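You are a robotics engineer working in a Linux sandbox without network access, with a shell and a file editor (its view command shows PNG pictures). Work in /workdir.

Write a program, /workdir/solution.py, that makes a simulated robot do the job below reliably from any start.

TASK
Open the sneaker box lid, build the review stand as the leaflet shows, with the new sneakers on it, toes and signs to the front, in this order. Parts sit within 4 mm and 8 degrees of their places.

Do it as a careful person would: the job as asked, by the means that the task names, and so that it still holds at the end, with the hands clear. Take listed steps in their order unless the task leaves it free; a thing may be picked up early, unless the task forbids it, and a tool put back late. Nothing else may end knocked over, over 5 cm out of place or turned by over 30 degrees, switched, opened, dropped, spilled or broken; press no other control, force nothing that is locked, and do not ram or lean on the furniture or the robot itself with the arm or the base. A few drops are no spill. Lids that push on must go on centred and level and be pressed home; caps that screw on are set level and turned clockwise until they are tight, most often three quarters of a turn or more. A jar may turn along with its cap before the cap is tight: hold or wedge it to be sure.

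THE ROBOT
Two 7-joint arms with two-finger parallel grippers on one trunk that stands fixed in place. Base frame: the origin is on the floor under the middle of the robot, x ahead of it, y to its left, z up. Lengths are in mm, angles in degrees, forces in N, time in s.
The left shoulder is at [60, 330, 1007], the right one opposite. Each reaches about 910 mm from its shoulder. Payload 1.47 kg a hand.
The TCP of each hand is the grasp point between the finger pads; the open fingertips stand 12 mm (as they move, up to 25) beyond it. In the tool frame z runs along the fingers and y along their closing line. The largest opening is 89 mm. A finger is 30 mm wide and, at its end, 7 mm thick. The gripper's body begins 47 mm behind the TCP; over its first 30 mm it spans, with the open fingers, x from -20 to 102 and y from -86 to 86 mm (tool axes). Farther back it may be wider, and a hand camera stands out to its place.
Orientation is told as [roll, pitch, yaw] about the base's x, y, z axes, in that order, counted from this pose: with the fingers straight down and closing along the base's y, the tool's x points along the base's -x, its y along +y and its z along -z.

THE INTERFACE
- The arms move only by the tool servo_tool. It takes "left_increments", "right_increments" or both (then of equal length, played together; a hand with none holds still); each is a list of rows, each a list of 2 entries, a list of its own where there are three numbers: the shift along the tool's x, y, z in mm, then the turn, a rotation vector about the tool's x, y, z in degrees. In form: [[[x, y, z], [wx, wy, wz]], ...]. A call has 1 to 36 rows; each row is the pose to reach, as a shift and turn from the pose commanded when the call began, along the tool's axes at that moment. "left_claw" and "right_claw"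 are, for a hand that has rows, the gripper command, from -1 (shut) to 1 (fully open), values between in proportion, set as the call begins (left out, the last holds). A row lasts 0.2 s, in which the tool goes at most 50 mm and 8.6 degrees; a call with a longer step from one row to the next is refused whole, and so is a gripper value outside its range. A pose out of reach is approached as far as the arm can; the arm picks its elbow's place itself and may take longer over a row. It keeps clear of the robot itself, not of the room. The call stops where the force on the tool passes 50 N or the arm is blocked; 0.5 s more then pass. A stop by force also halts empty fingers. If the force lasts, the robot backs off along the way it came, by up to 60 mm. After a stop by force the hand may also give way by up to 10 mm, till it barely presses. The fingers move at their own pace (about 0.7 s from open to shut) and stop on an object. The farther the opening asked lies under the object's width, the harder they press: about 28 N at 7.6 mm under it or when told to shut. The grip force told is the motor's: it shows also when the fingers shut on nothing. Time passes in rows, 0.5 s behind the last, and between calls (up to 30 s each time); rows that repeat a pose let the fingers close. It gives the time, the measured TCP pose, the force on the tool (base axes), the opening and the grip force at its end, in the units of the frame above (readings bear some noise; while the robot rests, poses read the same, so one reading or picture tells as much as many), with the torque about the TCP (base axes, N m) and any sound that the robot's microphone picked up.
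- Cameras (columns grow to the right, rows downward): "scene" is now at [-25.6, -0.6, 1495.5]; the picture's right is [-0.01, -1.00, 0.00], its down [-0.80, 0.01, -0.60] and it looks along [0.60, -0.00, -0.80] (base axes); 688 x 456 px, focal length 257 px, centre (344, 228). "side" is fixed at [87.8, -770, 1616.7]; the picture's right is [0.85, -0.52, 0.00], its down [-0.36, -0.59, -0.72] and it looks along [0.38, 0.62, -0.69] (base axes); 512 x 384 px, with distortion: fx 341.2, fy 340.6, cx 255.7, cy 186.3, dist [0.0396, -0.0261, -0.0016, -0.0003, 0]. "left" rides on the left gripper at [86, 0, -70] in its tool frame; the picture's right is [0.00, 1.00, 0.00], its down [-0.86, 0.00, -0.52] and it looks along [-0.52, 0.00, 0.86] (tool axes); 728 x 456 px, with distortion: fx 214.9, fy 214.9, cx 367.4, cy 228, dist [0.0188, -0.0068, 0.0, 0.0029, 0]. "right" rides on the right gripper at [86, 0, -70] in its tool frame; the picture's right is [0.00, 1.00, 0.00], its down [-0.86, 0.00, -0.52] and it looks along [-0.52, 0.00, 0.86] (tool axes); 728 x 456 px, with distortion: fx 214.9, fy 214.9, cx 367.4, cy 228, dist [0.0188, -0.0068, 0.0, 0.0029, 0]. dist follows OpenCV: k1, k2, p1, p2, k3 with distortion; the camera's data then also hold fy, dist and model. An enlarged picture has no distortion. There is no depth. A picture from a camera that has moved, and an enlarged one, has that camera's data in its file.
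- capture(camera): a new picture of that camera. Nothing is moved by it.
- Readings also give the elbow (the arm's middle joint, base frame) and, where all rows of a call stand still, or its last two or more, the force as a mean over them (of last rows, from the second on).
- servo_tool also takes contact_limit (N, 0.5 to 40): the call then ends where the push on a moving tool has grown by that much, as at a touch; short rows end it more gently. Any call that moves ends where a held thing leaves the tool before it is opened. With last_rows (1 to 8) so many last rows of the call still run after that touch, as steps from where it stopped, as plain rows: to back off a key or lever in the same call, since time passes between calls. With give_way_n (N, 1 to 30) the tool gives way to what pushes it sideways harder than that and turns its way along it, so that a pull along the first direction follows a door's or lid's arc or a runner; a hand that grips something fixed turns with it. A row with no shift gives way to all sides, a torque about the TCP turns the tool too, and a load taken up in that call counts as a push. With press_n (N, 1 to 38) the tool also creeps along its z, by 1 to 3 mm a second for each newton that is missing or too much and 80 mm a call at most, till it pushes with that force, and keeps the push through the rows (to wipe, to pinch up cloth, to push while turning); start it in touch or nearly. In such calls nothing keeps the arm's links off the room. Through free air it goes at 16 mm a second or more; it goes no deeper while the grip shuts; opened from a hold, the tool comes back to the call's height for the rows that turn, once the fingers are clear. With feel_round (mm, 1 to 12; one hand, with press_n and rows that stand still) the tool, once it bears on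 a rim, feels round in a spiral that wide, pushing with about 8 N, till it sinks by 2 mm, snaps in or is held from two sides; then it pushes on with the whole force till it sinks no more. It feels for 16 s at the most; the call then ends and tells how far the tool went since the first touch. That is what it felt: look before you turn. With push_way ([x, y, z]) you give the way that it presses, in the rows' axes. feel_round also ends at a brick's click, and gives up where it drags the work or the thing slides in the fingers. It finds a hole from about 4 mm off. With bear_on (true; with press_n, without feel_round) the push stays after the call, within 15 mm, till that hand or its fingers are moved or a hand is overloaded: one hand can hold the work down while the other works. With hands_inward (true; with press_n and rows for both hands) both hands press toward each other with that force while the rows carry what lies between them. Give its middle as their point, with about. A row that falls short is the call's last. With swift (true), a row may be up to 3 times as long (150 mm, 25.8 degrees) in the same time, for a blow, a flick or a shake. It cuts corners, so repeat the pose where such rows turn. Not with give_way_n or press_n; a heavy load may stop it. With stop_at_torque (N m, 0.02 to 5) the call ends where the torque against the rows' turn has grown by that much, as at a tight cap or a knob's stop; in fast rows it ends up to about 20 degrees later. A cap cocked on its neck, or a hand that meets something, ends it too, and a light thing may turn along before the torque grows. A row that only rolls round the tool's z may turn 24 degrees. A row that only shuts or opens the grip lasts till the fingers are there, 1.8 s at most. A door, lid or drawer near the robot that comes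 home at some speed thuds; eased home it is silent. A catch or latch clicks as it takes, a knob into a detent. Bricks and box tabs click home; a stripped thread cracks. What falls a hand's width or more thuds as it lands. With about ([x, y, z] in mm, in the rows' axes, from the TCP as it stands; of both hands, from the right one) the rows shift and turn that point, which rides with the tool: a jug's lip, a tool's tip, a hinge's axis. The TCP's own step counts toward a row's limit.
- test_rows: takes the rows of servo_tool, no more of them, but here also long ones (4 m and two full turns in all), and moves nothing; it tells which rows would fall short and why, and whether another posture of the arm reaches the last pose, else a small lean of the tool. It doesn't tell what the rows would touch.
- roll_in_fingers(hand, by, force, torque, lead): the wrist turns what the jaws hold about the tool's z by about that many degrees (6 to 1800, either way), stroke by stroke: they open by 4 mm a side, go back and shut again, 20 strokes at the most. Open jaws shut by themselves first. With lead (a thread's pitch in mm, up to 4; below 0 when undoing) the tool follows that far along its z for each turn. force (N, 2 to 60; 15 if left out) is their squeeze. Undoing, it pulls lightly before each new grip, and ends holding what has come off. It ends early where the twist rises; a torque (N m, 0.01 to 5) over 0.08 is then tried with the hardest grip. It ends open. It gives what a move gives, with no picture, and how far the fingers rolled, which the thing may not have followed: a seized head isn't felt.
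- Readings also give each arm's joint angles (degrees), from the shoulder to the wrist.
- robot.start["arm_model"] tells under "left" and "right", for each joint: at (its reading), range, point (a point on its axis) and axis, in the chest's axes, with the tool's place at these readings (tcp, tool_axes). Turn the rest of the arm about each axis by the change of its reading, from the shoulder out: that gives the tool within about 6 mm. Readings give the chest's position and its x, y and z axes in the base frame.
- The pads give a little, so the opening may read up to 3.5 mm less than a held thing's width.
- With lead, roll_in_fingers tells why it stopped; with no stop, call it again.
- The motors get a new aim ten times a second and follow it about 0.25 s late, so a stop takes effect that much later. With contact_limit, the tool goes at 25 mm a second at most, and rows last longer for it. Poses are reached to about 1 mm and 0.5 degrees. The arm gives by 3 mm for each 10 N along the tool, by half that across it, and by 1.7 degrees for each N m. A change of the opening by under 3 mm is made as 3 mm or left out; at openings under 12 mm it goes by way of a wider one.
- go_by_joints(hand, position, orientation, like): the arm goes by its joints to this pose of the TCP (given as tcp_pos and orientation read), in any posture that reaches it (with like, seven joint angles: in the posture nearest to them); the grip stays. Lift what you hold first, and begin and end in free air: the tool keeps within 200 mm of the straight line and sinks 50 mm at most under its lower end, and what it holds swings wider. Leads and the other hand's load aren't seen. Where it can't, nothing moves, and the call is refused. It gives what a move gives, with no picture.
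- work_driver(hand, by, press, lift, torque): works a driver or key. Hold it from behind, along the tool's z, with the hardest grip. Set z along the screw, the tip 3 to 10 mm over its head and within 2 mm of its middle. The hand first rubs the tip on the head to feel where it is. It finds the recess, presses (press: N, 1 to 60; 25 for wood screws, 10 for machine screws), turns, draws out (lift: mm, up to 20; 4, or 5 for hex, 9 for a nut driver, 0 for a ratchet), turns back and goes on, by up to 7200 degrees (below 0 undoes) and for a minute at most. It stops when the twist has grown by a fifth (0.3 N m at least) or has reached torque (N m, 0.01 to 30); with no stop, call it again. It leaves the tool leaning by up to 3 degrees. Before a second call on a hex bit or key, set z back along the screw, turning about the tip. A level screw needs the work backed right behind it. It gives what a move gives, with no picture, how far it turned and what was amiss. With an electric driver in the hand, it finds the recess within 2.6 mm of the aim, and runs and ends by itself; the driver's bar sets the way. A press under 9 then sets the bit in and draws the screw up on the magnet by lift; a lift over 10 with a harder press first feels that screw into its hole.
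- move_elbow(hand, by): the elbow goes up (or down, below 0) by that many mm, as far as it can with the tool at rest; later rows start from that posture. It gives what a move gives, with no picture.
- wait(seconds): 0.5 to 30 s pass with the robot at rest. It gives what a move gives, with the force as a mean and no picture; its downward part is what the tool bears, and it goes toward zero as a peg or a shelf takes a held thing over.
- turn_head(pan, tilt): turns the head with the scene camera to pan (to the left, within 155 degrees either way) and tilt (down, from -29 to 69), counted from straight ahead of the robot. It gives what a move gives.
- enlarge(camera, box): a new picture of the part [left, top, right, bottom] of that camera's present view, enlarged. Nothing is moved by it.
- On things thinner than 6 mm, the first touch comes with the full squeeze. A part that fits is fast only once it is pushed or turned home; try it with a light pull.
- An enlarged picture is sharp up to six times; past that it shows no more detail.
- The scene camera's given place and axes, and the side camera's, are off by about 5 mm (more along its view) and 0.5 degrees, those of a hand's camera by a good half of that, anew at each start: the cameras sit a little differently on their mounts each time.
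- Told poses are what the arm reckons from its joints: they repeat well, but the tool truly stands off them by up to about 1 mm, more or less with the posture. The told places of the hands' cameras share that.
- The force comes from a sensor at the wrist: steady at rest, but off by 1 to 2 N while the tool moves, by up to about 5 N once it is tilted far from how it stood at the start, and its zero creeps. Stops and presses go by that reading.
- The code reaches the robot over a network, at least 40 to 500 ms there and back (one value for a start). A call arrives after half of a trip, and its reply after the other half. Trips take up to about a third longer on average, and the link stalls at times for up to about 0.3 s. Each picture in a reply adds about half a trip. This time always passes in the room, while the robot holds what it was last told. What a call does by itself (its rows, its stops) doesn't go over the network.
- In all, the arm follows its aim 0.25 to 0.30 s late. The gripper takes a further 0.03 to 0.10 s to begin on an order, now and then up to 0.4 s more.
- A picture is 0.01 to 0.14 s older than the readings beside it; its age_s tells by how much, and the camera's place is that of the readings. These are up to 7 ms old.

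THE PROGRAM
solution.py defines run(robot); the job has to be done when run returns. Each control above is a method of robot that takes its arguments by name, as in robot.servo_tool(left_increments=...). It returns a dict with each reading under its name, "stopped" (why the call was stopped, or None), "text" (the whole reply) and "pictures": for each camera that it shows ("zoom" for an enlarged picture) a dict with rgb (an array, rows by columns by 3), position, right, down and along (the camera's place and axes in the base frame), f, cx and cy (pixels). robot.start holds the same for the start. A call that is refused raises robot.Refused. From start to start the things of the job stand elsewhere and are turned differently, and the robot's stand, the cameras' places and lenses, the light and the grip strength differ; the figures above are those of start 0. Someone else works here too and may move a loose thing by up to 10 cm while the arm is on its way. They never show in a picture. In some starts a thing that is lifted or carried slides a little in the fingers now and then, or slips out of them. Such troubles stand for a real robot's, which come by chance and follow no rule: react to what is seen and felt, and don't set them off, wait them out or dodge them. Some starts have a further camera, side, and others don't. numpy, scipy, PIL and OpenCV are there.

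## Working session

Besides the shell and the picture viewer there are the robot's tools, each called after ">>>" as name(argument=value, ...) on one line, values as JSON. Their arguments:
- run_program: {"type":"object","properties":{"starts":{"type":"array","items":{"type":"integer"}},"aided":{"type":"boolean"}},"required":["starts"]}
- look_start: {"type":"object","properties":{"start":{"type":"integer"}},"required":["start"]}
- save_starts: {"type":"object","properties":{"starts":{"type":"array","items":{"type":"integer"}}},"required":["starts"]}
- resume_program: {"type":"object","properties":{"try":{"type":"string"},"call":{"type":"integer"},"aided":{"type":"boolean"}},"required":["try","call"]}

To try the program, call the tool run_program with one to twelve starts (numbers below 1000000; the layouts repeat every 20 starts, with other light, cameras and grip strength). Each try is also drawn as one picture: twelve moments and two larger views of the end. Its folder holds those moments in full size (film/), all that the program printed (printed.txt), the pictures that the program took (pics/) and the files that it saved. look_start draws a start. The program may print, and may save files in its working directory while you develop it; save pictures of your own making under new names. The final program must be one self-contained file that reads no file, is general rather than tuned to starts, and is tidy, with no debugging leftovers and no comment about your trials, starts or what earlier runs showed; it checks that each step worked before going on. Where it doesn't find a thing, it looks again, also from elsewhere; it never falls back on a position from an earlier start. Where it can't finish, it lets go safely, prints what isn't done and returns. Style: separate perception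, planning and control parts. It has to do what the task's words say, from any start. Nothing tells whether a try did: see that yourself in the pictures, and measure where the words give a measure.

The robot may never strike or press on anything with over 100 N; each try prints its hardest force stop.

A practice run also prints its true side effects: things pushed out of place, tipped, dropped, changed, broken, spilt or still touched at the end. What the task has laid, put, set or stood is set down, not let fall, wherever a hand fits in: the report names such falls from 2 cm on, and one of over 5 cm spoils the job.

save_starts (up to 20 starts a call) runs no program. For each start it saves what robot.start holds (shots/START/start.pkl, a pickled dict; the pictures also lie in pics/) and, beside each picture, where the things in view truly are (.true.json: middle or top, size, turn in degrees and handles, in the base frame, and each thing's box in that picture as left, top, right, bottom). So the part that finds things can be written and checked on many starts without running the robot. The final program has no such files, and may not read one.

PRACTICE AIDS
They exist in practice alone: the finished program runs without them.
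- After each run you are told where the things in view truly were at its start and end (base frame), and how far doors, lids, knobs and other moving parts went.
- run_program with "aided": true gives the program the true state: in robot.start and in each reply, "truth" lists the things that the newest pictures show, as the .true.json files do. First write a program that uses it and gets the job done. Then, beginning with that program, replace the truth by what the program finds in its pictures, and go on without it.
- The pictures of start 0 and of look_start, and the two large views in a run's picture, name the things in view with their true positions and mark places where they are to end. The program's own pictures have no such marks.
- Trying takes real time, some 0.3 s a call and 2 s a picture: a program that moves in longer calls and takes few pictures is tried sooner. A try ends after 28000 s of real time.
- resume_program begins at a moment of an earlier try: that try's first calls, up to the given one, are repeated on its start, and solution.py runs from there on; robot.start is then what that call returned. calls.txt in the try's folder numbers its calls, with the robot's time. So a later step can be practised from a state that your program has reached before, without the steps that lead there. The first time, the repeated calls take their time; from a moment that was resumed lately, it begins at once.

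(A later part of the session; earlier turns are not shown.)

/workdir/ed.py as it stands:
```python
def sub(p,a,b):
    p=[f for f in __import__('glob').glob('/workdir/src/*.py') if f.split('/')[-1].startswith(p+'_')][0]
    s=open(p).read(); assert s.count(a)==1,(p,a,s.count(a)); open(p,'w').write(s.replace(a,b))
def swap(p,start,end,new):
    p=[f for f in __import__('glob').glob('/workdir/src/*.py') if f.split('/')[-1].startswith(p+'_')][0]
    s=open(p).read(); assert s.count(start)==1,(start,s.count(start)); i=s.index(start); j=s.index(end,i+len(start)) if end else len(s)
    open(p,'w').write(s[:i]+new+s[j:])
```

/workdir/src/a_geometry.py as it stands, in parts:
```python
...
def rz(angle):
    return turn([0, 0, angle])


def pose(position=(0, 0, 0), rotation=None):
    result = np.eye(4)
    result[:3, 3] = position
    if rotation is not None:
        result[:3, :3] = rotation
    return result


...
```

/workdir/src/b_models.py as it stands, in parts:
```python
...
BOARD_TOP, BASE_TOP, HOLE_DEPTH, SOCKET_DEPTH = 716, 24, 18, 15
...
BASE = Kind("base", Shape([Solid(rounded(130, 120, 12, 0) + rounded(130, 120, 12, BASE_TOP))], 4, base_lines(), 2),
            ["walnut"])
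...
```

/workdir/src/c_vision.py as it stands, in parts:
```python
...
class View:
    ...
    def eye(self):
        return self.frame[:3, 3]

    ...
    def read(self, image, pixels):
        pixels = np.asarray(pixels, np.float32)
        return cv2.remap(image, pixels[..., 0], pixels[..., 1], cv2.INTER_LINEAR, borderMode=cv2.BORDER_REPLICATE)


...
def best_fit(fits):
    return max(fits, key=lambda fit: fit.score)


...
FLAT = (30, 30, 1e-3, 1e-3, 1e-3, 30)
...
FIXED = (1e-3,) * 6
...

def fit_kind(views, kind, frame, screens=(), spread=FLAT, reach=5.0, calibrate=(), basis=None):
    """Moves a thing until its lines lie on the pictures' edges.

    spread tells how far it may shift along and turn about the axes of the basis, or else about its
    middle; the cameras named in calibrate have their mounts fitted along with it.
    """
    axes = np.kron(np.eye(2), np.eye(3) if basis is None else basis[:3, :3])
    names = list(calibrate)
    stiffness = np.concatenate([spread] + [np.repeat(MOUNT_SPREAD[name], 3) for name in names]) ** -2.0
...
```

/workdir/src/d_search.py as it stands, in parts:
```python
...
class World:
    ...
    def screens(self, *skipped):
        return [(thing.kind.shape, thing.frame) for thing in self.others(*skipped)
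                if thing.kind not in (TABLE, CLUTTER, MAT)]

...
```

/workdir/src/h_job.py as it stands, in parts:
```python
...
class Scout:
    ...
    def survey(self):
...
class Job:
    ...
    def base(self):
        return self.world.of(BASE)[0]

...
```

```bash
cd /workdir && sed -n 1,250p src/h_job.py
```

```text
# ======================================================================================
# The job: looking about
# ======================================================================================

class Scout:
    """Moves the cameras about to find things and to measure them."""

    ANGLES = ((-60, 15), (60, 15), (0, 40), (-90, 35), (90, 35), (0, 10))
    WORKSPACE = np.array([620.0, 0, 750])
    ZONES = ((50, -310, 0), (50, 30, 0), (50, 370, 0))
    PLAIN, PROVEN = 0.62, 0.55

    def __init__(self, eyes, world, planner, body):
        self.eyes, self.world, self.planner, self.body = eyes, world, planner, body

    def nearer_side(self, target):
        laden = [side for side, hand in self.body.hands.items() if hand.load]
        return laden[0] if laden else "left" if target[1] > 120 else "right"

    def view_from(self, side, target, distance, angles, half):
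        hand = self.body.hands[side]
        gap = None if hand.load else FULL_GAP
        tool = self.planner.viewpoint(side, target, distance, *angles, hand.points(gap))
        if tool is not None:
            self.body.go(side, tool, gap)
        return self.eyes.look(side, target, half)

    def rounds(self, target, half, side=None):
        """Yields views of a place, the head's and two of a hand's, and each time one from another angle."""
        side, views = side or self.nearer_side(target), []
        for angles in self.ANGLES:
            views = views[-1:] + [self.view_from(side, target, max(1.5 * half, 300), angles, half)]
            if len(views) == 2:
                yield views + [self.eyes.look("scene", target, half)]

    def find_fixture(self, kind, views, spots, height, headings, least):
        """The pose of a large thing: from the views at hand, or else from the hands' cameras as well."""
        places = np.c_[spots, np.full(len(spots), height)]
        for views in itertools.chain([views], self.rounds(self.WORKSPACE, 420)):
            fits = [fit for fit in self.world.fits(views, kind, places, [np.eye(4)], headings) if fit.score > least]
            if fits:
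                return max(fits, key=lambda fit: fit.score * fit.count ** 0.5).frame
        raise Hopeless(f"the {kind.name} is not to be seen")

    def calibrate(self, side):
        """Measures the base and the mount of a hand's camera together, starting from what each view tells alone."""
        base, mounts = self.world.of(BASE)[0], self.eyes.mounts
        for twist in (75, 60, 90):
            mounts.pop(side, None)
            views, spots = [], []
            for angles in ((twist, 5), (0, 15), (-twist, 5)):
                views.append(self.view_from(side, apply(base.frame, BASE_TOP * EZ), 320, angles, 200))
                self.world.track(views[-1:], base, 120)
                spots.append(base.frame[:2, 3])
            slopes = np.vstack([np.c_[np.eye(2), -view.told[:2, :2]] for view in views])
            spot, offset = np.linalg.lstsq(slopes, np.ravel(spots), rcond=0.05)[0].reshape(2, 2)
            mounts[side] = pose((*offset, 0))
            fit = fit_kind(views, BASE, pose((*spot, BOARD_TOP), base.frame[:3, :3]), self.world.screens(base), FLAT, 5, [side])
            if fit.score > self.world.SURE:
                base.move(fit.frame)
                return views
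        raise Hopeless("the base can't be measured")

    def measure_board(self, hand_views, head_views):
        """Measures the work board by a hand's views, and then the mount of the head's camera by the board and the base."""
        world, mounts = self.world, self.eyes.mounts
        base, ground = world.of(BASE)[0], [thing for thing in world.things if thing.kind in GROUND]
        starts = [ground[0].frame @ pose((x, y, 0), rz(angle)) for x, y, angle in grid((-7, 0, 7), (-7, 0, 7), (-1.2, 0, 1.2))]
        board = best_fit(fit_kind(hand_views, BOARD, start, world.screens(*ground), reach=4) for start in starts).frame
        for thing in ground:
            thing.frame = board
        both = Kind("base and board", joined([(BASE.shape, base.frame), (BOARD.shape, board)]))
        rough, fits = mounts.get("scene", np.eye(4)), {}
        for reach, roll in itertools.product((3, 7), (-0.6, 0, 0.6)):
            mounts["scene"] = rough @ pose(rotation=rz(roll))
            fits[fit_kind(head_views, both, np.eye(4), world.screens(base, *ground), FIXED, reach, ["scene"])] = mounts["scene"]
        mounts["scene"] = fits[best_fit(fits)]

    def survey(self):
        world, mounts = self.world, self.eyes.mounts
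        self.eyes.face(self.WORKSPACE)
        wide, spots = self.eyes.look("scene", self.WORKSPACE, 420), grid(range(330, 1001, 8), range(-450, 601, 8))
        for kind, height, headings in ((BOX, BOARD_TOP, range(-40, 41, 5)), (BASE, BOARD_TOP, None), (LEAFLET, BOARD_TOP - 6, range(-30, 31, 3))):
            world.add(kind, self.find_fixture(kind, [wide], spots, height, headings, 0.35))
        base = world.of(BASE)[0]
        rough = base.frame
        views = self.calibrate("right")
        if apart(rough, base.frame)[0] < 40:
            mounts["scene"] = inverse(wide.told) @ base.frame @ inverse(rough) @ wide.frame
        spots = base.frame[:2, 3] + grid(range(-150, 151, 5), range(-330, 331, 5))
        board = self.find_fixture(BOARD, [wide], spots, BOARD_TOP, np.arange(-15, 15.1, 1), 0.2)
        for kind in GROUND:
            world.add(kind, board)
        for k, round_views in enumerate(self.rounds(apply(board, self.ZONES[0]), 260, "right")):
            if k == 0:
                self.measure_board(views + round_views[:2], [wide, round_views[-1]])
                board = world.of(MAT)[0].frame
                for kind in (BOX, LEAFLET):
                    world.track([wide], world.of(kind)[0], 30)
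            places = world.floor(apply(board, grid(range(-180, 290, 3), range(-620, -40, 3), [0]))[:, :2])
            for kind, count in PARTS.items():
                self.collect(round_views, kind, count, places, kind.rests[:None if k else 2 if kind is SHORT_POST else 1])
            if k == 2 or all(len(world.of(kind)) == count for kind, count in PARTS.items()):
                break
        for kind, count in PARTS.items():
            self.search_table(kind, count)
        self.calibrate("left")

    def collect(self, views, kind, count, places, rests, tipping=False):
        """Adds parts that a round of views shows, up to the count; tells whether it is reached.

        What isn't plain to see has to bear a closer look.
        """
        world, tipping = self.world, tipping or kind in (HEEL_REST, TOE_REST)
        for fit in world.fits(views, kind, places, rests, tipping=tipping)[:count + 3] if len(world.of(kind)) < count else []:
            if len(world.of(kind)) < count and fit.score > world.FAINT and world.is_free(kind, fit.frame):
                closer = views
                if fit.score < self.PLAIN:
                    closer = views[:1] + self.glance(views[1].camera, apply(fit.frame, kind.shape.middle), kind.shape.radius + 25)
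                    fit = world.settle(closer, kind, fit.frame, tipping=tipping).loosened()
                if fit.score > self.PROVEN and world.is_free(kind, fit.frame):
                    world.add(kind, facing(closer, kind, fit.frame, world.screens()))
        return len(world.of(kind)) == count

    def search(self, kind, count, centre, span):
        """Looks about a place from several angles for parts that lie or lean there in any way."""
        places = self.world.floor(centre[:2] + grid(*[np.arange(-span, span + 1, 3)] * 2))
        rounds = itertools.islice(self.rounds(centre, span + 0.5 * kind.shape.radius), 3)
        return any(self.collect(views, kind, count, places, rests, True) for views in rounds for rests in (kind.rests, kind.leanings))

    def search_table(self, kind, count):
        """Looks over the table, zone by zone, until the world holds as many of the kind as the count."""
        centres = apply(self.world.of(MAT)[0].frame, self.ZONES)
        if len(self.world.of(kind)) < count and not any(self.search(kind, count, centre, 270) for centre in centres):
            raise Hopeless(f"a {kind.name} is not to be seen")

    def recover(self, thing):
        """Finds a part that is no longer where it was, or whose floor has been moved."""
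        world, kind = self.world, thing.kind
        for floor in world.of(BASE) + world.of(OPEN_BOX):
            if clearance(thing.middle[None], [floor], 100) < 100:
                self.relocate(floor)
        world.remove(thing)
        count = len(world.of(kind)) + 1
        if not self.search(kind, count, thing.middle, 130):
            self.search_table(kind, count)
        thing.frame = world.things.pop().frame
        world.things.append(thing)

    def relocate(self, thing):
        """Measures a large thing from above, and looks for it nearby if it has been moved."""
        if not any(self.world.track(views, thing, 130) for views in self.rounds(thing.middle, 250)):
            raise Hopeless(f"the {thing.kind.name} is not to be seen")

    def glance(self, side, target, half):
        """Views of a place by a hand, from where it stands, and by the head."""
        return [self.eyes.look(camera, target, half) for camera in (side, "scene")]

    def on_base(self, views):
        """Measures the base by the hand's views and ties the head's view, the last, to it; tells whether it was seen."""
        base = self.world.of(BASE)[0]
        return any([self.world.confirm(views[:-1], base), self.world.tie(views[-1], base)])


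# ======================================================================================
# The job: its steps
# ======================================================================================

class Job:
    """Placed holds the parts by their steps, and lost those that have to be found again."""

    TRIES, STROKES = 12, 8

    def __init__(self, robot):
        link = Link(robot)
        self.hands = {side: Hand(link, side) for side in SIDES}
        self.world = World()
        self.planner = Planner({side: hand.arm for side, hand in self.hands.items()}, self.world)
        self.body = Body(self.hands, self.planner)
        self.eyes = Eyes(link, self.hands)
        self.scout = Scout(self.eyes, self.world, self.planner, self.body)
        self.steps, self.placed, self.lost = leaflet_steps(), {}, []
        self.tries = collections.Counter()
        self.opened = self.to_review = False

    @property
    def base(self):
        return self.world.of(BASE)[0]

    def tasks(self):
        """What is still to do, the most pressing first, each with an action that brings it nearer."""
        for hand in self.hands.values():
            if hand.load:
                yield f"set down the {hand.load.kind.name}", functools.partial(self.free, hand)
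        if self.lost:
            yield f"find the {self.lost[-1].kind.name}", self.find_lost
        if not self.opened:
            yield "open the lid", self.open_lid
        if self.to_review:
            yield "look the stand over", self.review
        steering = "turn the base to the front"
        has_handle = self.steps[0] in self.placed and not any(step.kind in SHOES for step in self.placed)
        if has_handle and self.tries[steering] < self.STROKES and self.planner.base_way(self.base):
            yield steering, self.face_front
        for step in self.steps:
            if step not in self.placed:
                yield f"place the {step.name}", functools.partial(self.mount, step)

    def run(self):
        for hand in self.hands.values():
            hand.unwind()
        self.scout.survey()
        while task := next(self.tasks(), None):
            name, action = task
            self.tries[name] += 1
            if self.tries[name] > self.TRIES:
                raise Hopeless(f"could not {name}")
            try:
                action()
            except Trouble as trouble:
                print(f"trying to {name}: {trouble}")

    def finish(self):
        """Leaves both hands empty and out of the way."""
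        for hand in self.hands.values():
            with contextlib.suppress(Trouble):
                if hand.load:
                    self.free(hand)
            with contextlib.suppress(Trouble):
                if hand.load:
                    hand.slide(raised(hand.frame, -300), 5, contact_limit=5)
                    self.release(hand)
        with contextlib.suppress(Trouble):
            if self.planner.working:
                self.body.park(self.planner.working)

    def free(self, hand):
        """Notes a load that has slipped out, or sets down one that is still held."""
        if hand.grips(hand.grasp.width):
            held = Move(0, hand.load, hand.side, Grasp(inverse(hand.hold), hand.grasp.width), None)
            move = self.planner.set_aside([held], self.world.things)
            self.stage(hand, move.place if move else hand.load.frame)
        else:
            thing = hand.let_go()
            thing.frame = raised(thing.frame, BOARD_TOP - thing.corners[:, 2].min())
            self.world.things.append(thing)
            self.lost.append(thing)
            self.to_review = bool(self.placed)
```

```bash
cd /workdir && sed -n 251,480p src/h_job.py; cat exp/spy.py
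```

```text
    def find_lost(self):
        self.scout.recover(self.lost[-1])
        self.lost.pop()

    def open_lid(self):
        """Leads the lid over its hinge; it counts as open once both sneakers are seen in the box."""
        if self.world.of(BOX):
            box = self.world.of(BOX)[0]
            self.scout.relocate(box)
            side, path = self.planner.lid_stroke(box)
            hand, planned = self.body.go(side, path[0], LID_GAP, path[1:]), box.frame
            self.world.track([self.eyes.look("scene", box.middle, 260)], box, 110)
            if apart(planned, box.frame)[0] > 8:
                return
            stopped = hand.play(evenly([hand.frame] + path[:3], 5) + evenly(path[2:], 20))
            hand.slide(raised(hand.frame, 150) if not stopped else hand.frame @ pose(-60 * EZ))
            box.kind, box.riders = OPEN_BOX, [self.world.add(LID, box.frame @ pose(HINGE, rx(-LID_OPEN)))]
        box, most = self.world.of(OPEN_BOX)[0], 0
        for views in itertools.islice(self.scout.rounds(box.middle, 220), 3):
            self.world.track(views, box, 110)
            places = self.world.floor(apply(box.frame, grid(range(-30, 31, 3), range(-90, 91, 3), [0]))[:, :2])
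            most = max(most, self.world.find_pair(views, places))
            if most == 2:
                box.riders += [self.world.of(kind)[0] for kind in SHOES]
                self.opened = True
                return
        if not most:
            self.world.remove(box.riders[0])
            box.kind = BOX

    def face_front(self):
        """One stroke that turns or draws the base, with the score plate as its handle."""
        base, plate = self.base, self.placed[self.steps[0]]
        way = self.planner.base_way(base)
        pick, count = self.planner.base_stroke(base, plate, way)
        if pick is None:
            raise Trouble("no hand can lead the base")
        grip, planned = inverse(base.frame) @ raised(plate.frame @ pick.grasp.tool, 2), base.frame
        hand = self.body.go(pick.side, hover(plate, plate.frame @ pick.grasp.tool), pick.grasp.opening)
        if self.world.track([self.eyes.look(pick.side, plate.middle, 130)], base) and apart(planned, base.frame)[0] < 6:
            self.grab(hand, pick)
            hand.play([frame @ grip for frame in way[:count]])
            hand.set_gap(pick.grasp.opening)
            base.move(laid(hand.frame @ inverse(grip), planned))
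            hand.slide(raised(hand.frame, 70))
        self.scout.relocate(base)

    def seat_of(self, step):
        """A step's place: on the base, or on top of its post as that truly stands."""
        seat = self.base.frame @ step.seat
        if len(step.under) == 1:
            post = self.placed[step.under[0]]
            seat[:2, 3] = apply(post.frame, post.kind.shape.high[2] * EZ)[:2]
        return seat

    def mount(self, step):
        """Makes one move toward getting a part into the step's seat."""
        loose = self.world.others(*self.placed.values())
        choices = [thing for thing in loose if thing.kind is step.kind]
        if any(self.accept(step, thing) for thing in choices):
            return
        move, direct = self.planner.next_move(choices, self.seat_of(step), [thing for thing in loose if thing.kind in PARTS])
        if move is None:
            self.planner.banned.clear()
            self.lost += choices
            raise Trouble("no grasp fits")
        twin = inverse(self.seat_of(step)) @ move.place
        try:
            hand = self.take(move)
            if hand and direct:
                self.insert(hand, step, twin)
                self.check(hand, step, move.thing)
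            elif hand:
                self.stage(hand, move.place)
        except Trouble:
            self.planner.banned.add((move.side, move.grasp))
            raise

    def grab(self, hand, move):
        tool = move.thing.frame @ move.grasp.tool
        try:
            hand.pinch(tool, move.grasp.width)
        except Trouble:
            self.lost.append(move.thing)
            hand.set_gap(move.grasp.opening)
            hand.slide(hover(move.thing, tool), 10)
            raise

    def take(self, move):
        """Picks a part up after a last look; gives the hand, or nothing if the part wasn't where it was planned for."""
        thing, planned = move.thing, move.thing.frame
        tool = planned @ move.grasp.tool
        hand = self.body.go(move.side, hover(thing, tool), move.grasp.opening, [tool])
        if not self.world.track([self.eyes.look(move.side, thing.middle, thing.kind.shape.radius + 35)], thing):
            self.lost.append(thing)
            return None
        if np.any(np.array(apart(planned, thing.frame)) > (6, 8)):
            return None
        self.grab(hand, move)
        hand.load, hand.hold, hand.grasp = thing, inverse(move.grasp.tool), move.grasp
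        self.world.remove(thing)
        hand.travel(evenly([hand.frame, raised(hand.frame, 24)], 4) + evenly([raised(hand.frame, 24), raised(hand.frame, 45)], 10))
        return hand

    def measure_hold(self, hand, views):
        for view in views:
            view.own = [screen for screen in view.own if screen[0] is not hand.load.kind.shape]
        hold = self.world.fit_held(views, hand.load.kind, hand.frame, hand.hold)
        hand.hold = hand.hold if hold is None else hold

    def insert(self, hand, step, twin):
        """Brings the load over its seat, measures both there, and sets it in."""
        def goal():
            return self.seat_of(step) @ twin @ inverse(hand.hold)

        for _ in range(4):
            aim = goal()
            self.body.go(hand.side, raised(aim, step.depth + 24), onward=[aim])
            views = self.scout.glance(hand.side, self.seat_of(step)[:3, 3] + 30 * EZ, 150)
            if not self.scout.on_base(views):
                self.scout.relocate(self.base)
                continue
            if len(step.under) == 1:
                self.track_step(views, step.under[0], self.placed[step.under[0]])
            self.measure_hold(hand, views)
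            if np.any(np.array(apart(aim, goal())) > (8, 8)):
                continue
            if step.kind in SHOES:
                short = shifted(goal(), -6 * self.base.frame[:3, 0])
                hand.travel(evenly([hand.frame, raised(short, step.depth + 10)], 8))
                hand.slide(raised(short, 5), 4, contact_limit=4)
            if hand.let_down(goal(), 0 if step.kind in SHOES else step.depth) < 0.4 * step.depth:
                self.release(hand)
                return
            hand.slide(raised(aim, step.depth + 24), 8)
            self.scout.relocate(self.base)
        raise Trouble("it does not go in")

    def stage(self, hand, place):
        """Sets the load down where it can wait."""
        goal = place @ inverse(hand.hold)
        depth = HOLE_DEPTH if clearance(apply(place, hand.load.kind.skin), self.world.of(RACK)) < -3 else 0
        self.body.go(hand.side, raised(goal, depth + 24), onward=[goal])
        self.measure_hold(hand, self.scout.glance(hand.side, place[:3, 3] + 30 * EZ, 120))
        if hand.let_down(place @ inverse(hand.hold), depth) > 9:
            hand.slide(raised(goal, depth + 24), 8)
            raise Trouble("it does not come to stand")
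        thing = hand.load
        self.release(hand)
        thing.frame = laid(thing.frame, place)

    def release(self, hand):
        thing = hand.let_go()
        self.world.things.append(thing)
        hand.slide(hover(thing, hand.frame), 10)

    def track_step(self, views, step, thing):
        return self.world.track_seated(views, thing, self.seat_of(step), step.play)

    def check(self, hand, step, thing):
        """Measures a part that has been set in: at a glance where that will do, and else from further angles."""
        half = max(thing.kind.shape.radius + 50, 130)
        glances = [] if step.kind in SHOES else [self.scout.glance(hand.side, thing.middle, half)]
        seen = False
        for views in itertools.chain(glances, itertools.islice(self.scout.rounds(thing.middle, half, hand.side), 2)):
            self.scout.on_base(views)
            if self.track_step(views, step, thing):
                if self.accept(step, thing):
                    return
                if seen:
                    break
                seen = True
        if not seen:
            self.lost.append(thing)
        raise Trouble("it is not seen to sit right")

    def sits(self, step, thing):
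        """The part's pose, turned to the twin that matches the step's seat, if it is near enough to that seat."""
        seat = self.seat_of(step)
        frame = min((thing.frame @ twin for twin in thing.kind.twins), key=lambda option: apart(option, seat)[1])
        shift = frame[:3, 3] - seat[:3, 3]
        allowed = min(2.2 + 0.3 * self.tries[f"place the {step.name}"], 3.8)
        return frame if np.hypot(*shift[:2]) < allowed and abs(shift[2]) < 4 and apart(frame, seat)[1] < 5 else None

    def accept(self, step, thing):
        """Counts a part as placed if it is known to sit in the step's seat."""
        frame = self.sits(step, thing)
        if frame is not None:
            thing.frame, self.placed[step] = frame, thing
            self.base.riders.append(thing)
            self.planner.banned.clear()
            self.to_review = self.to_review or len(self.placed) == len(self.steps)
        return frame is not None

    def review(self):
        """Looks at the parts that bear no others; one that has left its place counts as loose again."""
        doubted = [step for step in self.placed if not any(step in other.under for other in self.placed)]
        for views in itertools.islice(self.scout.rounds(apply(self.base.frame, 110 * EZ), 230), 4):
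            self.scout.on_base(views)
            doubted = [step for step in doubted if not self.track_step(views, step, self.placed[step])
                       or apart(self.placed[step].frame, self.seat_of(step))[0] > 4]
            if not doubted:
                break
        for step in doubted:
            self.lost.append(self.placed.pop(step))
            self.base.riders.remove(self.lost[-1])
        self.to_review = bool(doubted and self.placed)


def run(robot):
    job = Job(robot)
    try:
        job.run()
    except (Trouble, Hopeless) as trouble:
        print("given up:", trouble)
    job.finish()
    left = ["the lid"] * (not job.opened) + [f"the {step.name}" for step in job.steps if step not in job.placed]
    print("not done: " + ", ".join(left) if left else "done: the box is open and the stand is built")


# ---------------- development only
import pickle,time,traceback
np.set_printoptions(precision=1,suppress=True,linewidth=200)
NAMES={'short stand post':SHORT_POST,'long stand post':LONG_POST,'sign mast':MAST,'score plate':PLATE,'toe rest':TOE_REST,'heel rest':HEEL_REST,'title sign':SIGN,'stand base':BASE,'right trail sneaker':SHOES[0],'left trail sneaker':SHOES[1]}
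RSHOE,LSHOE=SHOES
KINDS={k:v for k,v in globals().items() if isinstance(v,Kind)}; KNAME={v:k for k,v in KINDS.items()}
class Spy: truth=[]; clock=0; calls=0; fit=None; job=None; log=open('log.txt','w'); looks={}
def log(*a): print(f'{Spy.clock:5.0f} #{Spy.calls}',*a,file=Spy.log,flush=True)
def wrapm(cls,name):
    def deco(f):
        old=getattr(cls,name); setattr(cls,name,lambda *a,**k:f(old,*a,**k))
    return deco
def err(kind,frame):
    c=[t for t in Spy.truth if NAMES.get(t['name']) is kind]
    if not c: return ''
    m=apply(frame,[0,0,44] if kind in SHOES else kind.shape.middle); t=min(c,key=lambda t:np.linalg.norm(t['centre']-m))
    period=360/max(1,len([w for w in kind.twins if w[2,2]>.9]))
    dy=(heading(frame)-(t['yaw']+(180 if kind in SHOES else 90))+period/2)%period-period/2
    return f"ERR{m-t['centre']} yaw{dy:.0f} tilt {lean(frame):.1f}/{t['tilt']}"
@wrapm(Link,'call')
def _(old,s,name,**k):
    try: r=old(s,name,**k)
    except Trouble as e: log('   REFUSED',name,str(e)[:200]); raise
    pass; Spy.clock=r.get('clock',Spy.clock); Spy.calls+=1
    if r.get('truth'): Spy.truth=r['truth']
    if name=='test_rows':
        bad=[(q,r[q]) for q in r if 'fall short' in q and r[q]]
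        if bad: log('   TEST',str(bad)[:250])
    elif r.get('stopped') or r.get('sound') or name=='go_by_joints' or any('out of reach' in q for q in r): log('   ',name,str(r.get('stopped'))[:110],r.get('sound') or '',[q for q in r if 'out of reach' in q] or '')
    return r
_fit=fit_kind
def fit_kind(*a,**k): Spy.fit=_fit(*a,**k); return Spy.fit
_best=best_fit
def best_fit(f): Spy.fit=_best(f); return Spy.fit
@wrapm(Eyes,'look')
def _(old,s,*a):
    v=old(s,*a); v.number=Spy.calls
    Spy.looks[Spy.calls]=dict(camera=v.camera,mounts=dict(s.mounts),own=[([q.corners for q in sh.solids],f) for sh,f in v.own],things=[(KNAME.get(t.kind),t.frame) for t in Spy.job.world.things],truth=Spy.truth,
        hands={h:(H.frame,H.gap,H.hold,H.load and KNAME[H.load.kind]) for h,H in s.hands.items()})
    pickle.dump(Spy.looks,open('looks.pkl','wb')); return v
@wrapm(World,'track')
def _(old,s,views,t,*a,**kw):
    f=t.frame; r=old(s,views,t,*a,**kw); log('  track',t.kind.name,[v.number for v in views],r,f'{Spy.fit.score:.2f} n{Spy.fit.count}',np.array(apart(f,t.frame)),err(t.kind,t.frame)); return r
@wrapm(World,'confirm')
def _(old,s,views,t):
    f=t.frame; r=old(s,views,t); log('  track',t.kind.name,[v.number for v in views],r,f'{Spy.fit.score:.2f} n{Spy.fit.count}',np.array(apart(f,t.frame)),err(t.kind,t.frame)); return r
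@wrapm(World,'tie')
def _(old,s,v,t):
    a=v.project(t.middle); r=old(s,v,t); d=np.linalg.norm(v.project(t.middle)-a)/v.scale(t.middle)
    if not r or d>2.5: log('  tie',v.number,r,f'{Spy.fit.score:.2f} n{Spy.fit.count} by {d:.1f}')
    return r
@wrapm(Planner,'detour')
def _(old,s,*a):
    r=old(s,*a); log('   detour',r and len(r)); return r
@wrapm(World,'fits')
def _(old,s,views,k,*a,**kw):
    r=old(s,views,k,*a,**kw); log('  fits',k.name,[v.number for v in views],[round(float(f.score),2) for f in r[:5]],r[0].frame[:3,3] if r else ''); return r
@wrapm(World,'add')
def _(old,s,k,f):
    log('  add',k.name,f[:3,3],round(heading(f)),err(k,f)); return old(s,k,f)
@wrapm(Scout,'calibrate')
def _(old,s,side):
    r=old(s,side); m=s.eyes.mounts[side]; log('calibrated',side,f'{Spy.fit.score:.2f}',m[:3,3],turn_vector(m),err(BASE,Spy.fit.frame)); return r
@wrapm(Planner,'next_move')
def _(old,s,*a):
    m,d=old(s,*a); log('MOVE',m and (m.thing.kind.name,m.side,round(m.cost),'direct' if d else f'stage {m.place[:3,3]}',f'tilt {180-lean(m.thing.frame@m.grasp.tool):.0f}>{180-lean(m.place@m.grasp.tool):.0f} w{m.grasp.width} at {m.thing.middle} margin {s.margin}')); return m,d
@wrapm(Hand,'pinch')
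def _(old,s,tool,w):
    try: old(s,tool,w)
    finally: log('  pinch',s.gap,s.frame[:3,3]-tool[:3,3],s.reading('joint angles').round())
@wrapm(Hand,'let_down')
def _(old,s,goal,d):
    Spy.goal=goal; Spy.free=s.reading('wrist_force')
    try: r=old(s,goal,d)
    finally: Spy.goal=None
    log('  let_down',s.frame[:3,3]-goal[:3,3],s.gap); return r
@wrapm(Hand,'play')
def _(old,s,*a,**k):
    r=old(s,*a,**k)
    if getattr(Spy,'goal',None) is not None and k: log('    down','feel' if 'feel_round' in k else '',s.frame[:3,3]-Spy.goal[:3,3],s.reading('wrist_force')-Spy.free)
    return r
@wrapm(Job,'measure_hold')
def _(old,s,h,views):
    a=h.hold; e=err(h.load.kind,h.frame@a); old(s,h,views); d=h.hold@inverse(a)
    log('  hold',[v.number for v in views],f'{Spy.fit.score:.2f} n{Spy.fit.count}',d[:3,3],turn_vector(d),'was',e,'now',err(h.load.kind,h.frame@h.hold))
@wrapm(Job,'track_step')
def _(old,s,views,step,t):
    r=old(s,views,step,t); d=inverse(s.seat_of(step))@t.frame; log('  seated',step.name,[v.number for v in views],r,f'{Spy.plain[0]:.2f}/{Spy.plain[1]:.2f} n{Spy.fit.count}',d[:3,3],turn_vector(d),err(t.kind,t.frame),Spy.ink[-4:] if t.kind.ink is not None else ''); return r
@wrapm(Job,'accept')
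def _(old,s,step,t):
    r=old(s,step,t)
    if r: log('== placed',step.name)
    return r
@wrapm(Planner,'route')
def _(old,s,side,a,b,*k):
    r=old(s,side,a,b,*k)
    if r is None: log('   NO ROUTE',side,a[:3,3],b[:3,3])
    return r
_plainer=plainer_fit
def plainer_fit(a,b): Spy.plain=(a.score,b.score); Spy.fit=_plainer(a,b); return Spy.fit
_ink=ink_seen; Spy.ink=[]
def ink_seen(*a): Spy.ink.append(round(float(_ink(*a)),2)); return Spy.ink[-1]
for _n in ('review','face_front','find_lost','free','open_lid'):
    def _w(old,s,*a,_n=_n): log('TASK',_n); return old(s,*a)
    wrapm(Job,_n)(_w)
@wrapm(Job,'__init__')
def _(old,s,robot): Spy.job=s; Spy.truth=robot.start.get('truth',[]); old(s,robot)
_print=print
def print(*a,**k):
    if 'file' in k: return _print(*a,**k)
    log('==',*a)
    _print(*a)
_run=run
def run(robot):
    try: _run(robot)
    except Exception: log(traceback.format_exc()); raise
    _print('clock',Spy.clock,'calls',Spy.calls,'looks',len(Spy.looks),'cpu',round(time.process_time()))
```

```bash
cd /workdir && cat t41.py; cat dev.py; cat ed.py; cat b3.sh lg.sh; ls runs
```

```text
# replay of calibration and board fit on recorded looks
from dev import *
import sys,time,types
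from t40 import truth_of
from t11 import NAMES
class Done(Exception): pass
for run in sys.argv[1:]:
    looks=load_run('runs/'+run); s=int(run.split('start')[1]); T=truth_of(s); k=sorted(looks); mounts={}
    X,Y,_=[t for t in T if t['name']=='sneaker box lid'][0]['centre']; it=iter(k); seen=[]
    def look(*a):
        v=view_of(looks,next(it),mounts); seen.append(v); return v
    eyes=types.SimpleNamespace(mounts=mounts,face=lambda t:0,look=look); W=World(); sc=Scout(eyes,W,None,None); sc.view_from=look
    def collect(*a): raise Done
    sc.collect=collect; t0=time.time(); scores=[]
    _b=best_fit
    import dev
    def bf(f):
        f=list(f); r=_b(f)
        if len(f) in(27,6): scores.append(round(float(r.score),2))
        return r
    dev.best_fit=bf
    try: sc.survey()
    except Done: pass
    except Exception as e: print(run,repr(e),mounts,W.of(BASE)[0].frame[:3,3]); continue
    finally: dev.best_fit=_b
    b=W.of(MAT)[0].frame; c=lambda n:np.array([t for t in T if t['name']==n][0]['centre'])
    m=pose(c('sign mast')-[0,0,95]); g=fit_kind([seen[-1]],MAST,m,[],(4,4,4,.01,.01,.01),4)
    print(run[4:],'mount',mounts['right'][:3,3].round(1),'base',(W.of(BASE)[0].frame[:2,3]-c('stand base')[:2]).round(1),'board',(b[:2,3]-[X,Y-321]).round(1),round(heading(b),2),scores,'head',(g.frame[:3,3]-m[:3,3]).round(1),'box',(W.of(BOX)[0].frame[:2,3]-[X,Y+11.5]).round(),'leaf',(W.of(LEAFLET)[0].frame[:2,3]-[X+259,Y-241]).round(),'%.0fs'%(time.time()-t0),flush=True)
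import glob,pickle,json
SRC=''.join(open(f).read() for f in sorted(glob.glob('/workdir/src/*.py')))
exec(compile(SRC,'/workdir/solution.py','exec'))
np.set_printoptions(precision=2,suppress=True,linewidth=150)
def L(f): return pickle.load(open(f,'rb'))
def draw(view,items,sc=1,gain=None):
    im=view.rgb[...,::-1].copy()
    if gain: im=cv2.convertScaleAbs(im,alpha=gain)
    im=cv2.resize(im,None,fx=sc,fy=sc,interpolation=cv2.INTER_CUBIC)
    for k,(sh,fr) in enumerate(items):
        P=apply(fr,sh.lines_from(apply(inverse(fr),view.eye))[0])
        for u,v in (view.project(P)+.5)*sc-.5:
            if abs(u)<5000 and abs(v)<5000: cv2.circle(im,(int(u*16),int(v*16)),14,[(0,255,0),(255,255,0),(255,0,255)][k%3],-1,cv2.LINE_AA,4)
    return im
def sheet(ims,cols,out='/workdir/pics/m1.png',sc=1):
    h=max(i.shape[0] for i in ims); w=max(i.shape[1] for i in ims)
    M=np.zeros((h*((len(ims)+cols-1)//cols),w*cols,3),np.uint8)
    for k,i in enumerate(ims): M[k//cols*h:k//cols*h+i.shape[0],k%cols*w:k%cols*w+i.shape[1]]=i
    cv2.imwrite(out,cv2.resize(M,None,fx=sc,fy=sc,interpolation=cv2.INTER_AREA))
def fit_dims(groups,maker,par,free,calibrate=(),stages=(3,2,1.2,.8,.6),viewfree=0.,quiet=False):
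    """groups: list of (views, frame); maker(**par)->Shape"""
    par=dict(par); names=list(calibrate); allv=[v for g in groups for v in g[0]]
    for w in stages:
      for it in range(3):
        S=maker(**par); D=[]
        for k in free:
            for e in (1e-3,-1e-3):
                S2=maker(**{**par,k:par[k]+e})
                if len(S2.points)==len(S.points):
                    from scipy.spatial import cKDTree
                    D.append((S2.points[cKDTree(S2.points).query(S.points)[1]]-S.points)/e); break
            else: D.append(0*S.points)
        n=len(free)+6*len(names); N=n+3*len(allv); A=np.eye(N)*1e-2; b=np.zeros(N); sup=[]
        for i,nm in enumerate(names): A[len(free)+6*i:len(free)+6*i+6,len(free)+6*i:len(free)+6*i+6]+=np.diag([.1]*3+[5]*3)
        A[n:,n:]+=np.eye(N-n)*(1/max(viewfree,1e-3)**2); vi=0
        for views,F in groups:
          for v in views:
            vi+=1; Fv=shifted(F,getattr(v,'off',0))
            t=Trace(v,S,Fv,(),2*w)
            if not len(t.points): continue
            idx=cKDTree(S.points).query(t.points)[1] if free else None
            m,wt=t.pull(Fv,w*.6); bp,bm=t.slopes(Fv,F[:3,3]); J=np.zeros((len(m),N))
            for j,d in enumerate(D): J[:,j]=np.sum(bp[:,:3]*(d[idx]@F[:3,:3].T),1)
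            for i,nm in enumerate(names): J[:,len(free)+6*i:len(free)+6*i+6]=bm*(nm==v.camera)
            J[:,n+3*vi-3:n+3*vi]=bp[:,:3]; b[n+3*vi-3:n+3*vi]-=getattr(v,'off',np.zeros(3))/max(viewfree,1e-3)**2
            wt2=wt/(.3*t.scale+.3)**2; A+=J.T@(J*wt2[:,None]); b+=J.T@(wt2*m); sup.append(wt.mean())
        s=np.linalg.solve(A,b)
        for j,k in enumerate(free): par[k]+=s[j]
        for i,nm in enumerate(names):
            c=s[len(free)+6*i:len(free)+6*i+6]; m=allv[0].mounts; m[nm]=m.get(nm,np.eye(4))@pose(c[:3],turn(c[3:]))
        for i,v in enumerate(allv): v.off=getattr(v,'off',0)+s[n+3*i:n+3*i+3]
    if not quiet: print({k:round(float(par[k]),2) for k in free},np.round(sup,2))
    return par
def load_run(folder):
    looks=L(folder+'/looks.pkl'); files=sorted(glob.glob(folder+'/pics/*_zoom.png'),key=lambda f:int(f.split('/')[-1].split('_')[0]))[-len(looks):]
    for n,f in zip(sorted(looks),files): looks[n]['file']=f
    return looks
def view_of(looks,n,mounts=None):
    d=looks[n]; j=json.load(open(d['file'][:-3]+'json')); j['rgb']=cv2.imread(d['file'])[...,::-1]
    v=View(j,d['camera'],dict(d['mounts']) if mounts is None else mounts); v.number=n
    v.own=[(Shape([Solid(c) for c in cs],lines=[]),f) for cs,f in d['own']]
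    return v
def world_at(looks,n):
    w=World()
    for k,f in looks[n]['things']:
        if k: w.add(KIND_OF(k),f)
    return w

def KIND_OF(k): return {'SHOE':SHOES[0],'RSHOE':SHOES[0],'LSHOE':SHOES[1]}.get(k) or globals()[k]
def true_err(truth,name,frame):
    t=[t for t in truth if t['name'].startswith(name)][0]
    return f"ERR{apply(frame,[0,0,44])-t['centre']} yaw {wrap(heading(frame)-t['yaw']-180):.1f} tilt {lean(frame):.1f}/{t['tilt']}"
def sub(p,a,b):
    p=[f for f in __import__('glob').glob('/workdir/src/*.py') if f.split('/')[-1].startswith(p+'_')][0]
    s=open(p).read(); assert s.count(a)==1,(p,a,s.count(a)); open(p,'w').write(s.replace(a,b))
def swap(p,start,end,new):
    p=[f for f in __import__('glob').glob('/workdir/src/*.py') if f.split('/')[-1].startswith(p+'_')][0]
    s=open(p).read(); assert s.count(start)==1,(start,s.count(start)); i=s.index(start); j=s.index(end,i+len(start)) if end else len(s)
    open(p,'w').write(s[:i]+new+s[j:])
cd /workdir; cat src/*.py exp/spy.py > solution.py; python3 -m pyflakes solution.py 2>/dev/null | grep -v "redefinition\|unused"
# condensed log: lg.sh folder
grep -v "  fits\|  add\|servo_tool stopped in row [0-9]* ([a-z]* hand): \(the force on the tool changed\|it sank\)\|track base.*True 0.[5-9].* \[[0-2]\.\|let_down\|TASK open" $1/log.txt | sed 's/ yaw-\?[01] / /g; s/ tilt [01]\.[0-9]\/[01]//g' | cut -c1-${2:-170}
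002_start0
003_start2
004_start2
005_start2
006_start2
007_start2
008_start2
009_start2
010_start2
011_start2
012_start2
013_start2
014_start2
015_start2
016_start10
017_start16
018_start21
018_start25
018_start26
018_start29
018_start30
018_start34
018_start35
018_start38
019_start2
020_start2
021_start2
022_start2
023_start2
023_start6
024_start1
024_start10
024_start14
024_start6
025_start21
025_start33
025_start34
025_start35
026_start33
026_start34
026_start43
026_start45
026_start49
026_start58
```

```bash
cd /workdir && cat t40.py | head -50; cat t32.py; cat exp/e21.py; cat exp/resume.py
```

```text
# survey rounds offline: true and false scores, tight and loose
from dev import *
import re,sys,os
from t11 import NAMES
def truth_of(s):
    return list({(t['name'],tuple(t['centre'])):t for f in glob.glob(f'shots/{s%20}/pics/*.true.json') for t in json.load(open(f))['things']}.values())
def rounds_of(run):
    out=[]
    for l in open(f'runs/{run}/log.txt'):
        if 'MOVE' in l or 'calibrated left' in l: break
        m=re.search(r'fits [a-z ]*(sign|rest|plate|mast|post) \[(\d+), (\d+), (\d+)\]',l)
        if m:
            ns=tuple(map(int,m.groups()[1:]))
            if ns not in out: out.append(ns)
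    return out
if __name__=='__main__':
  for run in sys.argv[1:]:
    looks=load_run('runs/'+run); s=int(run.split('start')[1]); T=truth_of(s); R=rounds_of(run)
    n2=min(n for n in looks if n>R[0][-1]); m=looks[n2]['mounts']
    for ns in R[:2]:
        W=World([t for t in world_at(looks,n2).things if not t.kind.grips]); views=[view_of(looks,n,dict(m)) for n in ns]
        places=W.floor(apply(W.of(MAT)[0].frame,grid(range(-180,290,3),range(-620,-40,3),[0]))[:,:2]); o=[]
        for kind,count in PARTS.items():
            tr=[np.array(t['centre']) for t in T if NAMES.get(t['name']) is kind]
            fits=W.fits(views,kind,places,kind.rests[:2 if kind is SHORT_POST else 1])
            d=lambda f:np.linalg.norm(tr-apply(f.frame,kind.shape.middle),axis=1)
            s_='';good=[]
            for k in range(len(tr)):
                c=[f for f in fits if d(f)[k]<5]
                if c: g=max(c,key=lambda f:f.loosened().score); good.append(g); s_+=' %d/%d'%(100*g.score,100*g.loosened().score)
                else: s_+=' --'
            for g in good: W.add(kind,g.frame)
            bad=[f for f in fits if d(f).min()>=5 and W.is_free(kind,f.frame)]
            o.append(kind.name[:4]+s_+' (%d/%d)'%(100*max([f.score for f in bad]+[0]),100*max([f.loosened().score for f in bad]+[0])))
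        print(run[4:],*o,sep=' | ',flush=True)
from dev import *
import sys,time
looks=load_run(sys.argv[1])
def ortho(F): return pose(F[:3,3],Rotation.from_matrix(F[:3,:3]).as_matrix())
np.set_printoptions(precision=1)
NM={SHORT_POST:'short stand',LONG_POST:'long stand',MAST:'sign mast',PLATE:'score',TOE_REST:'toe',HEEL_REST:'heel',SIGN:'title',SHOES[0]:'right trail',SHOES[1]:'left trail',BASE:'stand base'}
def err(tr,kind,frame):
    m=apply(frame,[0,0,44] if kind in SHOES else kind.shape.middle); c=[t for t in tr if t['name'].startswith(NM[kind])]
    if not c: return None
    t=min(c,key=lambda t:np.linalg.norm(t['centre']-m)); return m-t['centre']
for n in looks:
    hs=[h for h in looks[n]['hands'].values() if h[3]]
    if hs and n+1 in looks and looks[n+1]['camera']=='scene' and n<319:
        F,gap,hold,k=hs[0]; kind=KIND_OF(k) if n<300 else SHOES[1]; W=world_at(looks,n+1); M=dict(looks[n]['mounts']); vs=[view_of(looks,q,M) for q in (n,n+1)]
        for t in W.things: t.frame=ortho(t.frame)
        hold=ortho(hold); tr=looks[n]['truth']+looks[n+1]['truth']; base=W.of(BASE)[0]
        W.track(vs[:1],base); out=[]
        sb=fit_kind(vs[1:],BASE,base.frame,W.screens(base),FLAT,3)
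        own=vs[1].own
        for v in vs: v.own=[o for o in v.own if not np.allclose(o[1],F@hold,atol=.5)]
        h0=W.fit_held(vs,kind,F,hold)
        vs[1].own,own=own,vs[1].own
        f=fit_kind(vs[1:],BASE,base.frame,W.screens(base),[1e-3]*6,3,['scene']); vs[1].own=own
        h1=W.fit_held(vs,kind,F,hold)
        print(n,kind.name,'base',err(tr,BASE,base.frame),'scene-base',sb.frame[:3,3]-base.frame[:3,3],'nominal',err(tr,kind,F@hold),'old',h0 is not None and err(tr,kind,F@h0),'new',h1 is not None and err(tr,kind,F@h1),round(f.score,2))

# dev: survey only, every candidate gets a closer look
def collect(self, views, kind, count, places, rests, tipping=False):
    world, tipping = self.world, tipping or kind in (HEEL_REST, TOE_REST)
    o=[]
    for fit in world.fits(views, kind, places, rests, tipping=tipping)[:count + 2]:
        if fit.score > 0.3 and world.is_free(kind, fit.frame):
            closer = views[:1] + self.glance(views[1].camera, apply(fit.frame, kind.shape.middle), kind.shape.radius + 25)
            f2 = world.settle(closer, kind, fit.frame, tipping=tipping).loosened()
            good=min(np.linalg.norm(t['centre']-apply(f2.frame,kind.shape.middle)) for t in Spy.all if NAMES.get(t['name']) is kind)<6
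            Spy.cases.append((KNAME[kind],[v.number for v in views],[v.number for v in closer],fit.frame,good))
            o.append(('+' if good else '-')+'%d>%d'%(100*fit.score,100*f2.score))
            if good: world.add(kind,f2.frame)
    Spy.out.append(kind.name[:4]+' '+' '.join(o))
    if kind is SHORT_POST:
        _print(*Spy.out,sep=' | '); pickle.dump(Spy.cases,open('cases.pkl','wb')); raise Hopeless('')
Scout.collect=collect; Spy.out=[]; Spy.cases=[]
def run(robot):
    job=Job(robot); Spy.all=robot.start['truth']
    for hand in job.hands.values(): hand.unwind()
    _look=job.eyes.look
    def look(*a):
        v=_look(*a); Spy.all=Spy.all+[t for t in Spy.truth if t not in Spy.all]; return v
    job.eyes.look=look
    try: job.scout.survey()
    except Hopeless as e: _print(e)

def restore(robot,folder,call,start):
    """dev: a Job in the state that an earlier try had at a call"""
    first=pickle.load(open(f'/workdir/shots/{start}/start.pkl','rb')); looks=pickle.load(open(f'/workdir/runs/{folder}/looks.pkl','rb'))
    d=looks[max(n for n in looks if n<=call)]
    class R:
        Refused=robot.Refused
        def __getattr__(s,n): return getattr(robot,n)
    r=R(); r.start=first
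    job=Job(r); job.eyes.link.call('wait',seconds=0.5); job.eyes.mounts.update(d['mounts'])
    job.eyes.plain['scene']=View(robot.capture(camera='scene')['pictures']['scene'],'scene',{})
    for k,f in d['things']:
        if k: job.world.things.append(Thing(KINDS[k],f))
    return job
```

```bash
cd /workdir && time python3 t41.py 025_start35 025_start21 026_start49; grep -n "track base\|calibrated\|add base" runs/025_start35/log.txt | head -12
```

```text
start35 mount [-1.1 -0.8  7.2] base [ 5.2 -6.3] board [  6.2 -10.2] 0.12 [0.32, 0.37] head [0. 0. 0.] box [ 9. -3.] leaf [ 19. -11.] 12s
start21 mount [-0.4 -0.2 -2.8] base [-0.1  0.1] board [-0.5  0.5] 0.03 [0.75, 0.66] head [-0.7 -2.3  0.7] box [4. 2.] leaf [18.  7.] 11s
start49 mount [-3.  -2.  -4.9] base [ 0.3 -0.3] board [-0.   0.5] -0.17 [0.86, 0.71] head [0. 0. 0.] box [-0. -0.] leaf [4. 1.] 10s
6:    8 #5   add base [575.8 -51.7 716. ] -1 ERR[ 5.8 -5.7  0. ] yaw0 tilt 0.0/0
10:   26 #15   track base [15] True 0.43 n508 [4.4 0.2] ERR[ 4.4 -1.4  0. ] yaw-0 tilt 0.0/0
11:   26 #15 calibrated right 0.75 [-1.7  0.2 -4.8] [ 0.  -0.1 -0. ] ERR[-0.1  0.7 -0. ] yaw-0 tilt 0.0/0
39:  106 #39   track base [39] True 0.61 n489 [5.1 0.6] ERR[-1.7  5.5 -0. ] yaw-1 tilt 0.0/0
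40:  106 #39 calibrated left 0.80 [ 1.9  1.1 -1.5] [-0.   0.1  0.1] ERR[-0.8  1.3 -0. ] yaw-1 tilt 0.0/0
64:  218 #98   track base [97] True 0.67 n353 [2.  0.4] ERR[ 1.1  0.7 -0. ] yaw-0 tilt 0.0/0
69:  229 #105   track base [104] True 0.72 n234 [1. 0.] ERR[ 0.8  1.7 -0. ] yaw-0 tilt 0.0/0
75:  250 #118   track base [117] True 0.64 n257 [2.1 0. ] ERR[-0.  -0.2 -0. ] yaw-0 tilt 0.0/0
79:  261 #125   track base [124] True 0.72 n242 [0.3 0.1] ERR[ 0.3 -0.3 -0. ] yaw-0 tilt 0.0/0
98:  350 #171   track base [170] True 0.83 n183 [1.8 0.1] ERR[ 1.4  1.  -0. ] yaw0 tilt 0.0/0
105:  361 #178   track base [177] True 0.87 n164 [0.5 0. ] ERR[ 1.9  0.9 -0. ] yaw0 tilt 0.0/0
111:  387 #191   track base [190] True 0.64 n225 [2.4 0.1] ERR[-0.5  0.6 -0. ] yaw-0 tilt 0.0/0
real	0m32.668s
user	0m35.317s
sys	0m0.336s
```

```bash
cd /workdir && cat > e1.py <<'EOF'
from ed import *
sub('c','''def fit_kind(views, kind, frame, screens=(), spread=FLAT, reach=5.0, calibrate=(), basis=None):''','''def fit_kind(views, kind, frame, screens=(), spread=FLAT, reach=5.0, calibrate=(), basis=None):''')
s=open('src/c_vision.py').read()
s+='''

def fit_mount(views, kind, screens, spread, starts):
    """Fits the mount of the views' camera along with a thing; each start is a pose of the thing and a mount."""
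    camera, mounts, results = views[0].camera, views[0].mounts, {}
    for (frame, mount), reach in itertools.product(starts, (3, 6)):
        mounts[camera] = mount
        fit = fit_kind(views, kind, frame, screens, spread, reach, [camera])
        results[fit] = mounts[camera]
    mounts[camera] = results[best_fit(results)]
    return best_fit(results)
'''
open('src/c_vision.py','w').write(s)
swap('h','''            mounts[side] = pose((*offset, 0))''','''            if fit.score > self.world.SURE:''','''            starts = [(pose((*spot, BOARD_TOP), base.frame[:3, :3]), pose((*share * offset, depth)))
                      for share in (0, 1) for depth in (-5, 0, 5)]
            fit = fit_mount(views, BASE, self.world.screens(base), FLAT, starts)
''')
swap('h','''        rough, fits = mounts.get("scene", np.eye(4)), {}''','''    def survey(self):''','''        starts = [(np.eye(4), mount @ pose(rotation=rz(roll))) for mount in (np.eye(4), mounts.get("scene", np.eye(4)))
                  for roll in (-0.6, 0, 0.6)]
        fit_mount(head_views, both, world.screens(base, *ground), FIXED, starts)

''')
EOF
python3 e1.py; sed -i 's/if len(f) in(27,6)/if len(f) in(27,12)/' t41.py
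(python3 t41.py 025_start35 025_start21 026_start49 025_start33 025_start34 024_start1 024_start10 > /tmp/a.txt &) ; python3 t41.py 024_start14 024_start6 026_start33 026_start34 026_start43 026_start45 026_start58; sleep 3; cat /tmp/a.txt
```

```text
start14 mount [-1.5  0.2  6. ] base [1.4 0.3] board [ 1.  -0.5] -0.04 [0.78, 0.78, 0.67, 0.63, 0.63] head [-0.4 -1.1  0.4] box [5. 2.] leaf [ 4. -1.] 11s
start6 mount [ 0.4 -0.4 -1.1] base [0.6 1.8] board [0.5 1.6] 0.02 [0.82, 0.82, 0.75, 0.65, 0.65] head [0.4 1.7 0.5] box [2. 3.] leaf [6. 3.] 10s
start33 mount [0.8 0.9 0.3] base [-1.1 -1.5] board [-1.7 -1.2] -0.03 [0.77, 0.77, 0.59, 0.62, 0.62] head [-1.9 -2.5 -0.2] box [2. 0.] leaf [17. -3.] 11s
start34 mount [ 1.2  0.7 -2. ] base [ 0.3 -0. ] board [ 0.  -0.3] 0.02 [0.79, 0.79, 0.73, 0.62, 0.62] head [-0.4 -1.   0.4] box [3. 2.] leaf [ 3. -0.] 12s
start43 mount [ 0.4  2.5 -5.9] base [-0.3 -1.5] board [-0.9 -1.6] -0.2 [0.74, 0.74, 0.57, 0.63, 0.63] head [-2.2 -3.  -0.2] box [ 5. -0.] leaf [ 3. -3.] 12s
start45 mount [-2.3  1.2 -0.7] base [0.2 0.8] board [-0.   0.4] -0.09 [0.8, 0.8, 0.67, 0.62, 0.62] head [-0.7 -0.2 -0.5] box [3. 1.] leaf [ 1. -0.] 12s
start58 mount [-1.4 -4.3  0.1] base [1.6 0.7] board [0.5 0.5] -0.21 [0.82, 0.82, 0.79, 0.64, 0.64] head [-0.3  0.   0.2] box [3. 1.] leaf [11. 14.] 11s
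start35 mount [-1.7  0.1 -4.8] base [-0.1  0.7] board [1.  0.8] 0.25 [0.75, 0.75, 0.6, 0.66, 0.66] head [-0.2 -0.4  0.3] box [0. 2.] leaf [14. -1.] 11s
start21 mount [-0.4 -0.3 -2.8] base [-0.1  0.1] board [-0.5  0.5] 0.03 [0.8, 0.8, 0.76, 0.66, 0.66] head [-0.4 -0.3  0.1] box [3. 2.] leaf [15.  2.] 13s
start49 mount [-2.6 -1.6 -4.9] base [ 0.3 -0.3] board [-0.   0.7] -0.21 [0.82, 0.82, 0.85, 0.71, 0.71] head [0. 0. 0.] box [4. 1.] leaf [ 5. -1.] 12s
start33 mount [0.9 1.  0.3] base [-0.9 -1.3] board [-1.5 -0.9] -0.09 [0.77, 0.77, 0.56, 0.62, 0.62] head [-1.9 -2.3 -0.5] box [2. 1.] leaf [18. -3.] 12s
start34 mount [ 1.   1.  -1.9] base [ 0.4 -0. ] board [ 0.2 -0. ] 0.02 [0.79, 0.79, 0.75, 0.62, 0.62] head [-0.4 -0.8  0.4] box [4. 2.] leaf [ 3. -0.] 12s
start1 mount [ 0.4  2.  -0.3] base [0.5 0.6] board [-0.1  0.4] 0.08 [0.8, 0.8, 0.63, 0.6, 0.6] head [1.2 2.9 0.6] box [-2. -0.] leaf [-1.  2.] 11s
start10 mount [-0.8 -1.4  5.8] base [ 1.4 -0.2] board [ 1.4 -0.1] -0.21 [0.8, 0.8, 0.75, 0.7, 0.7] head [-0.5 -1.2  0.3] box [5. 1.] leaf [ 3. -1.] 13s
```

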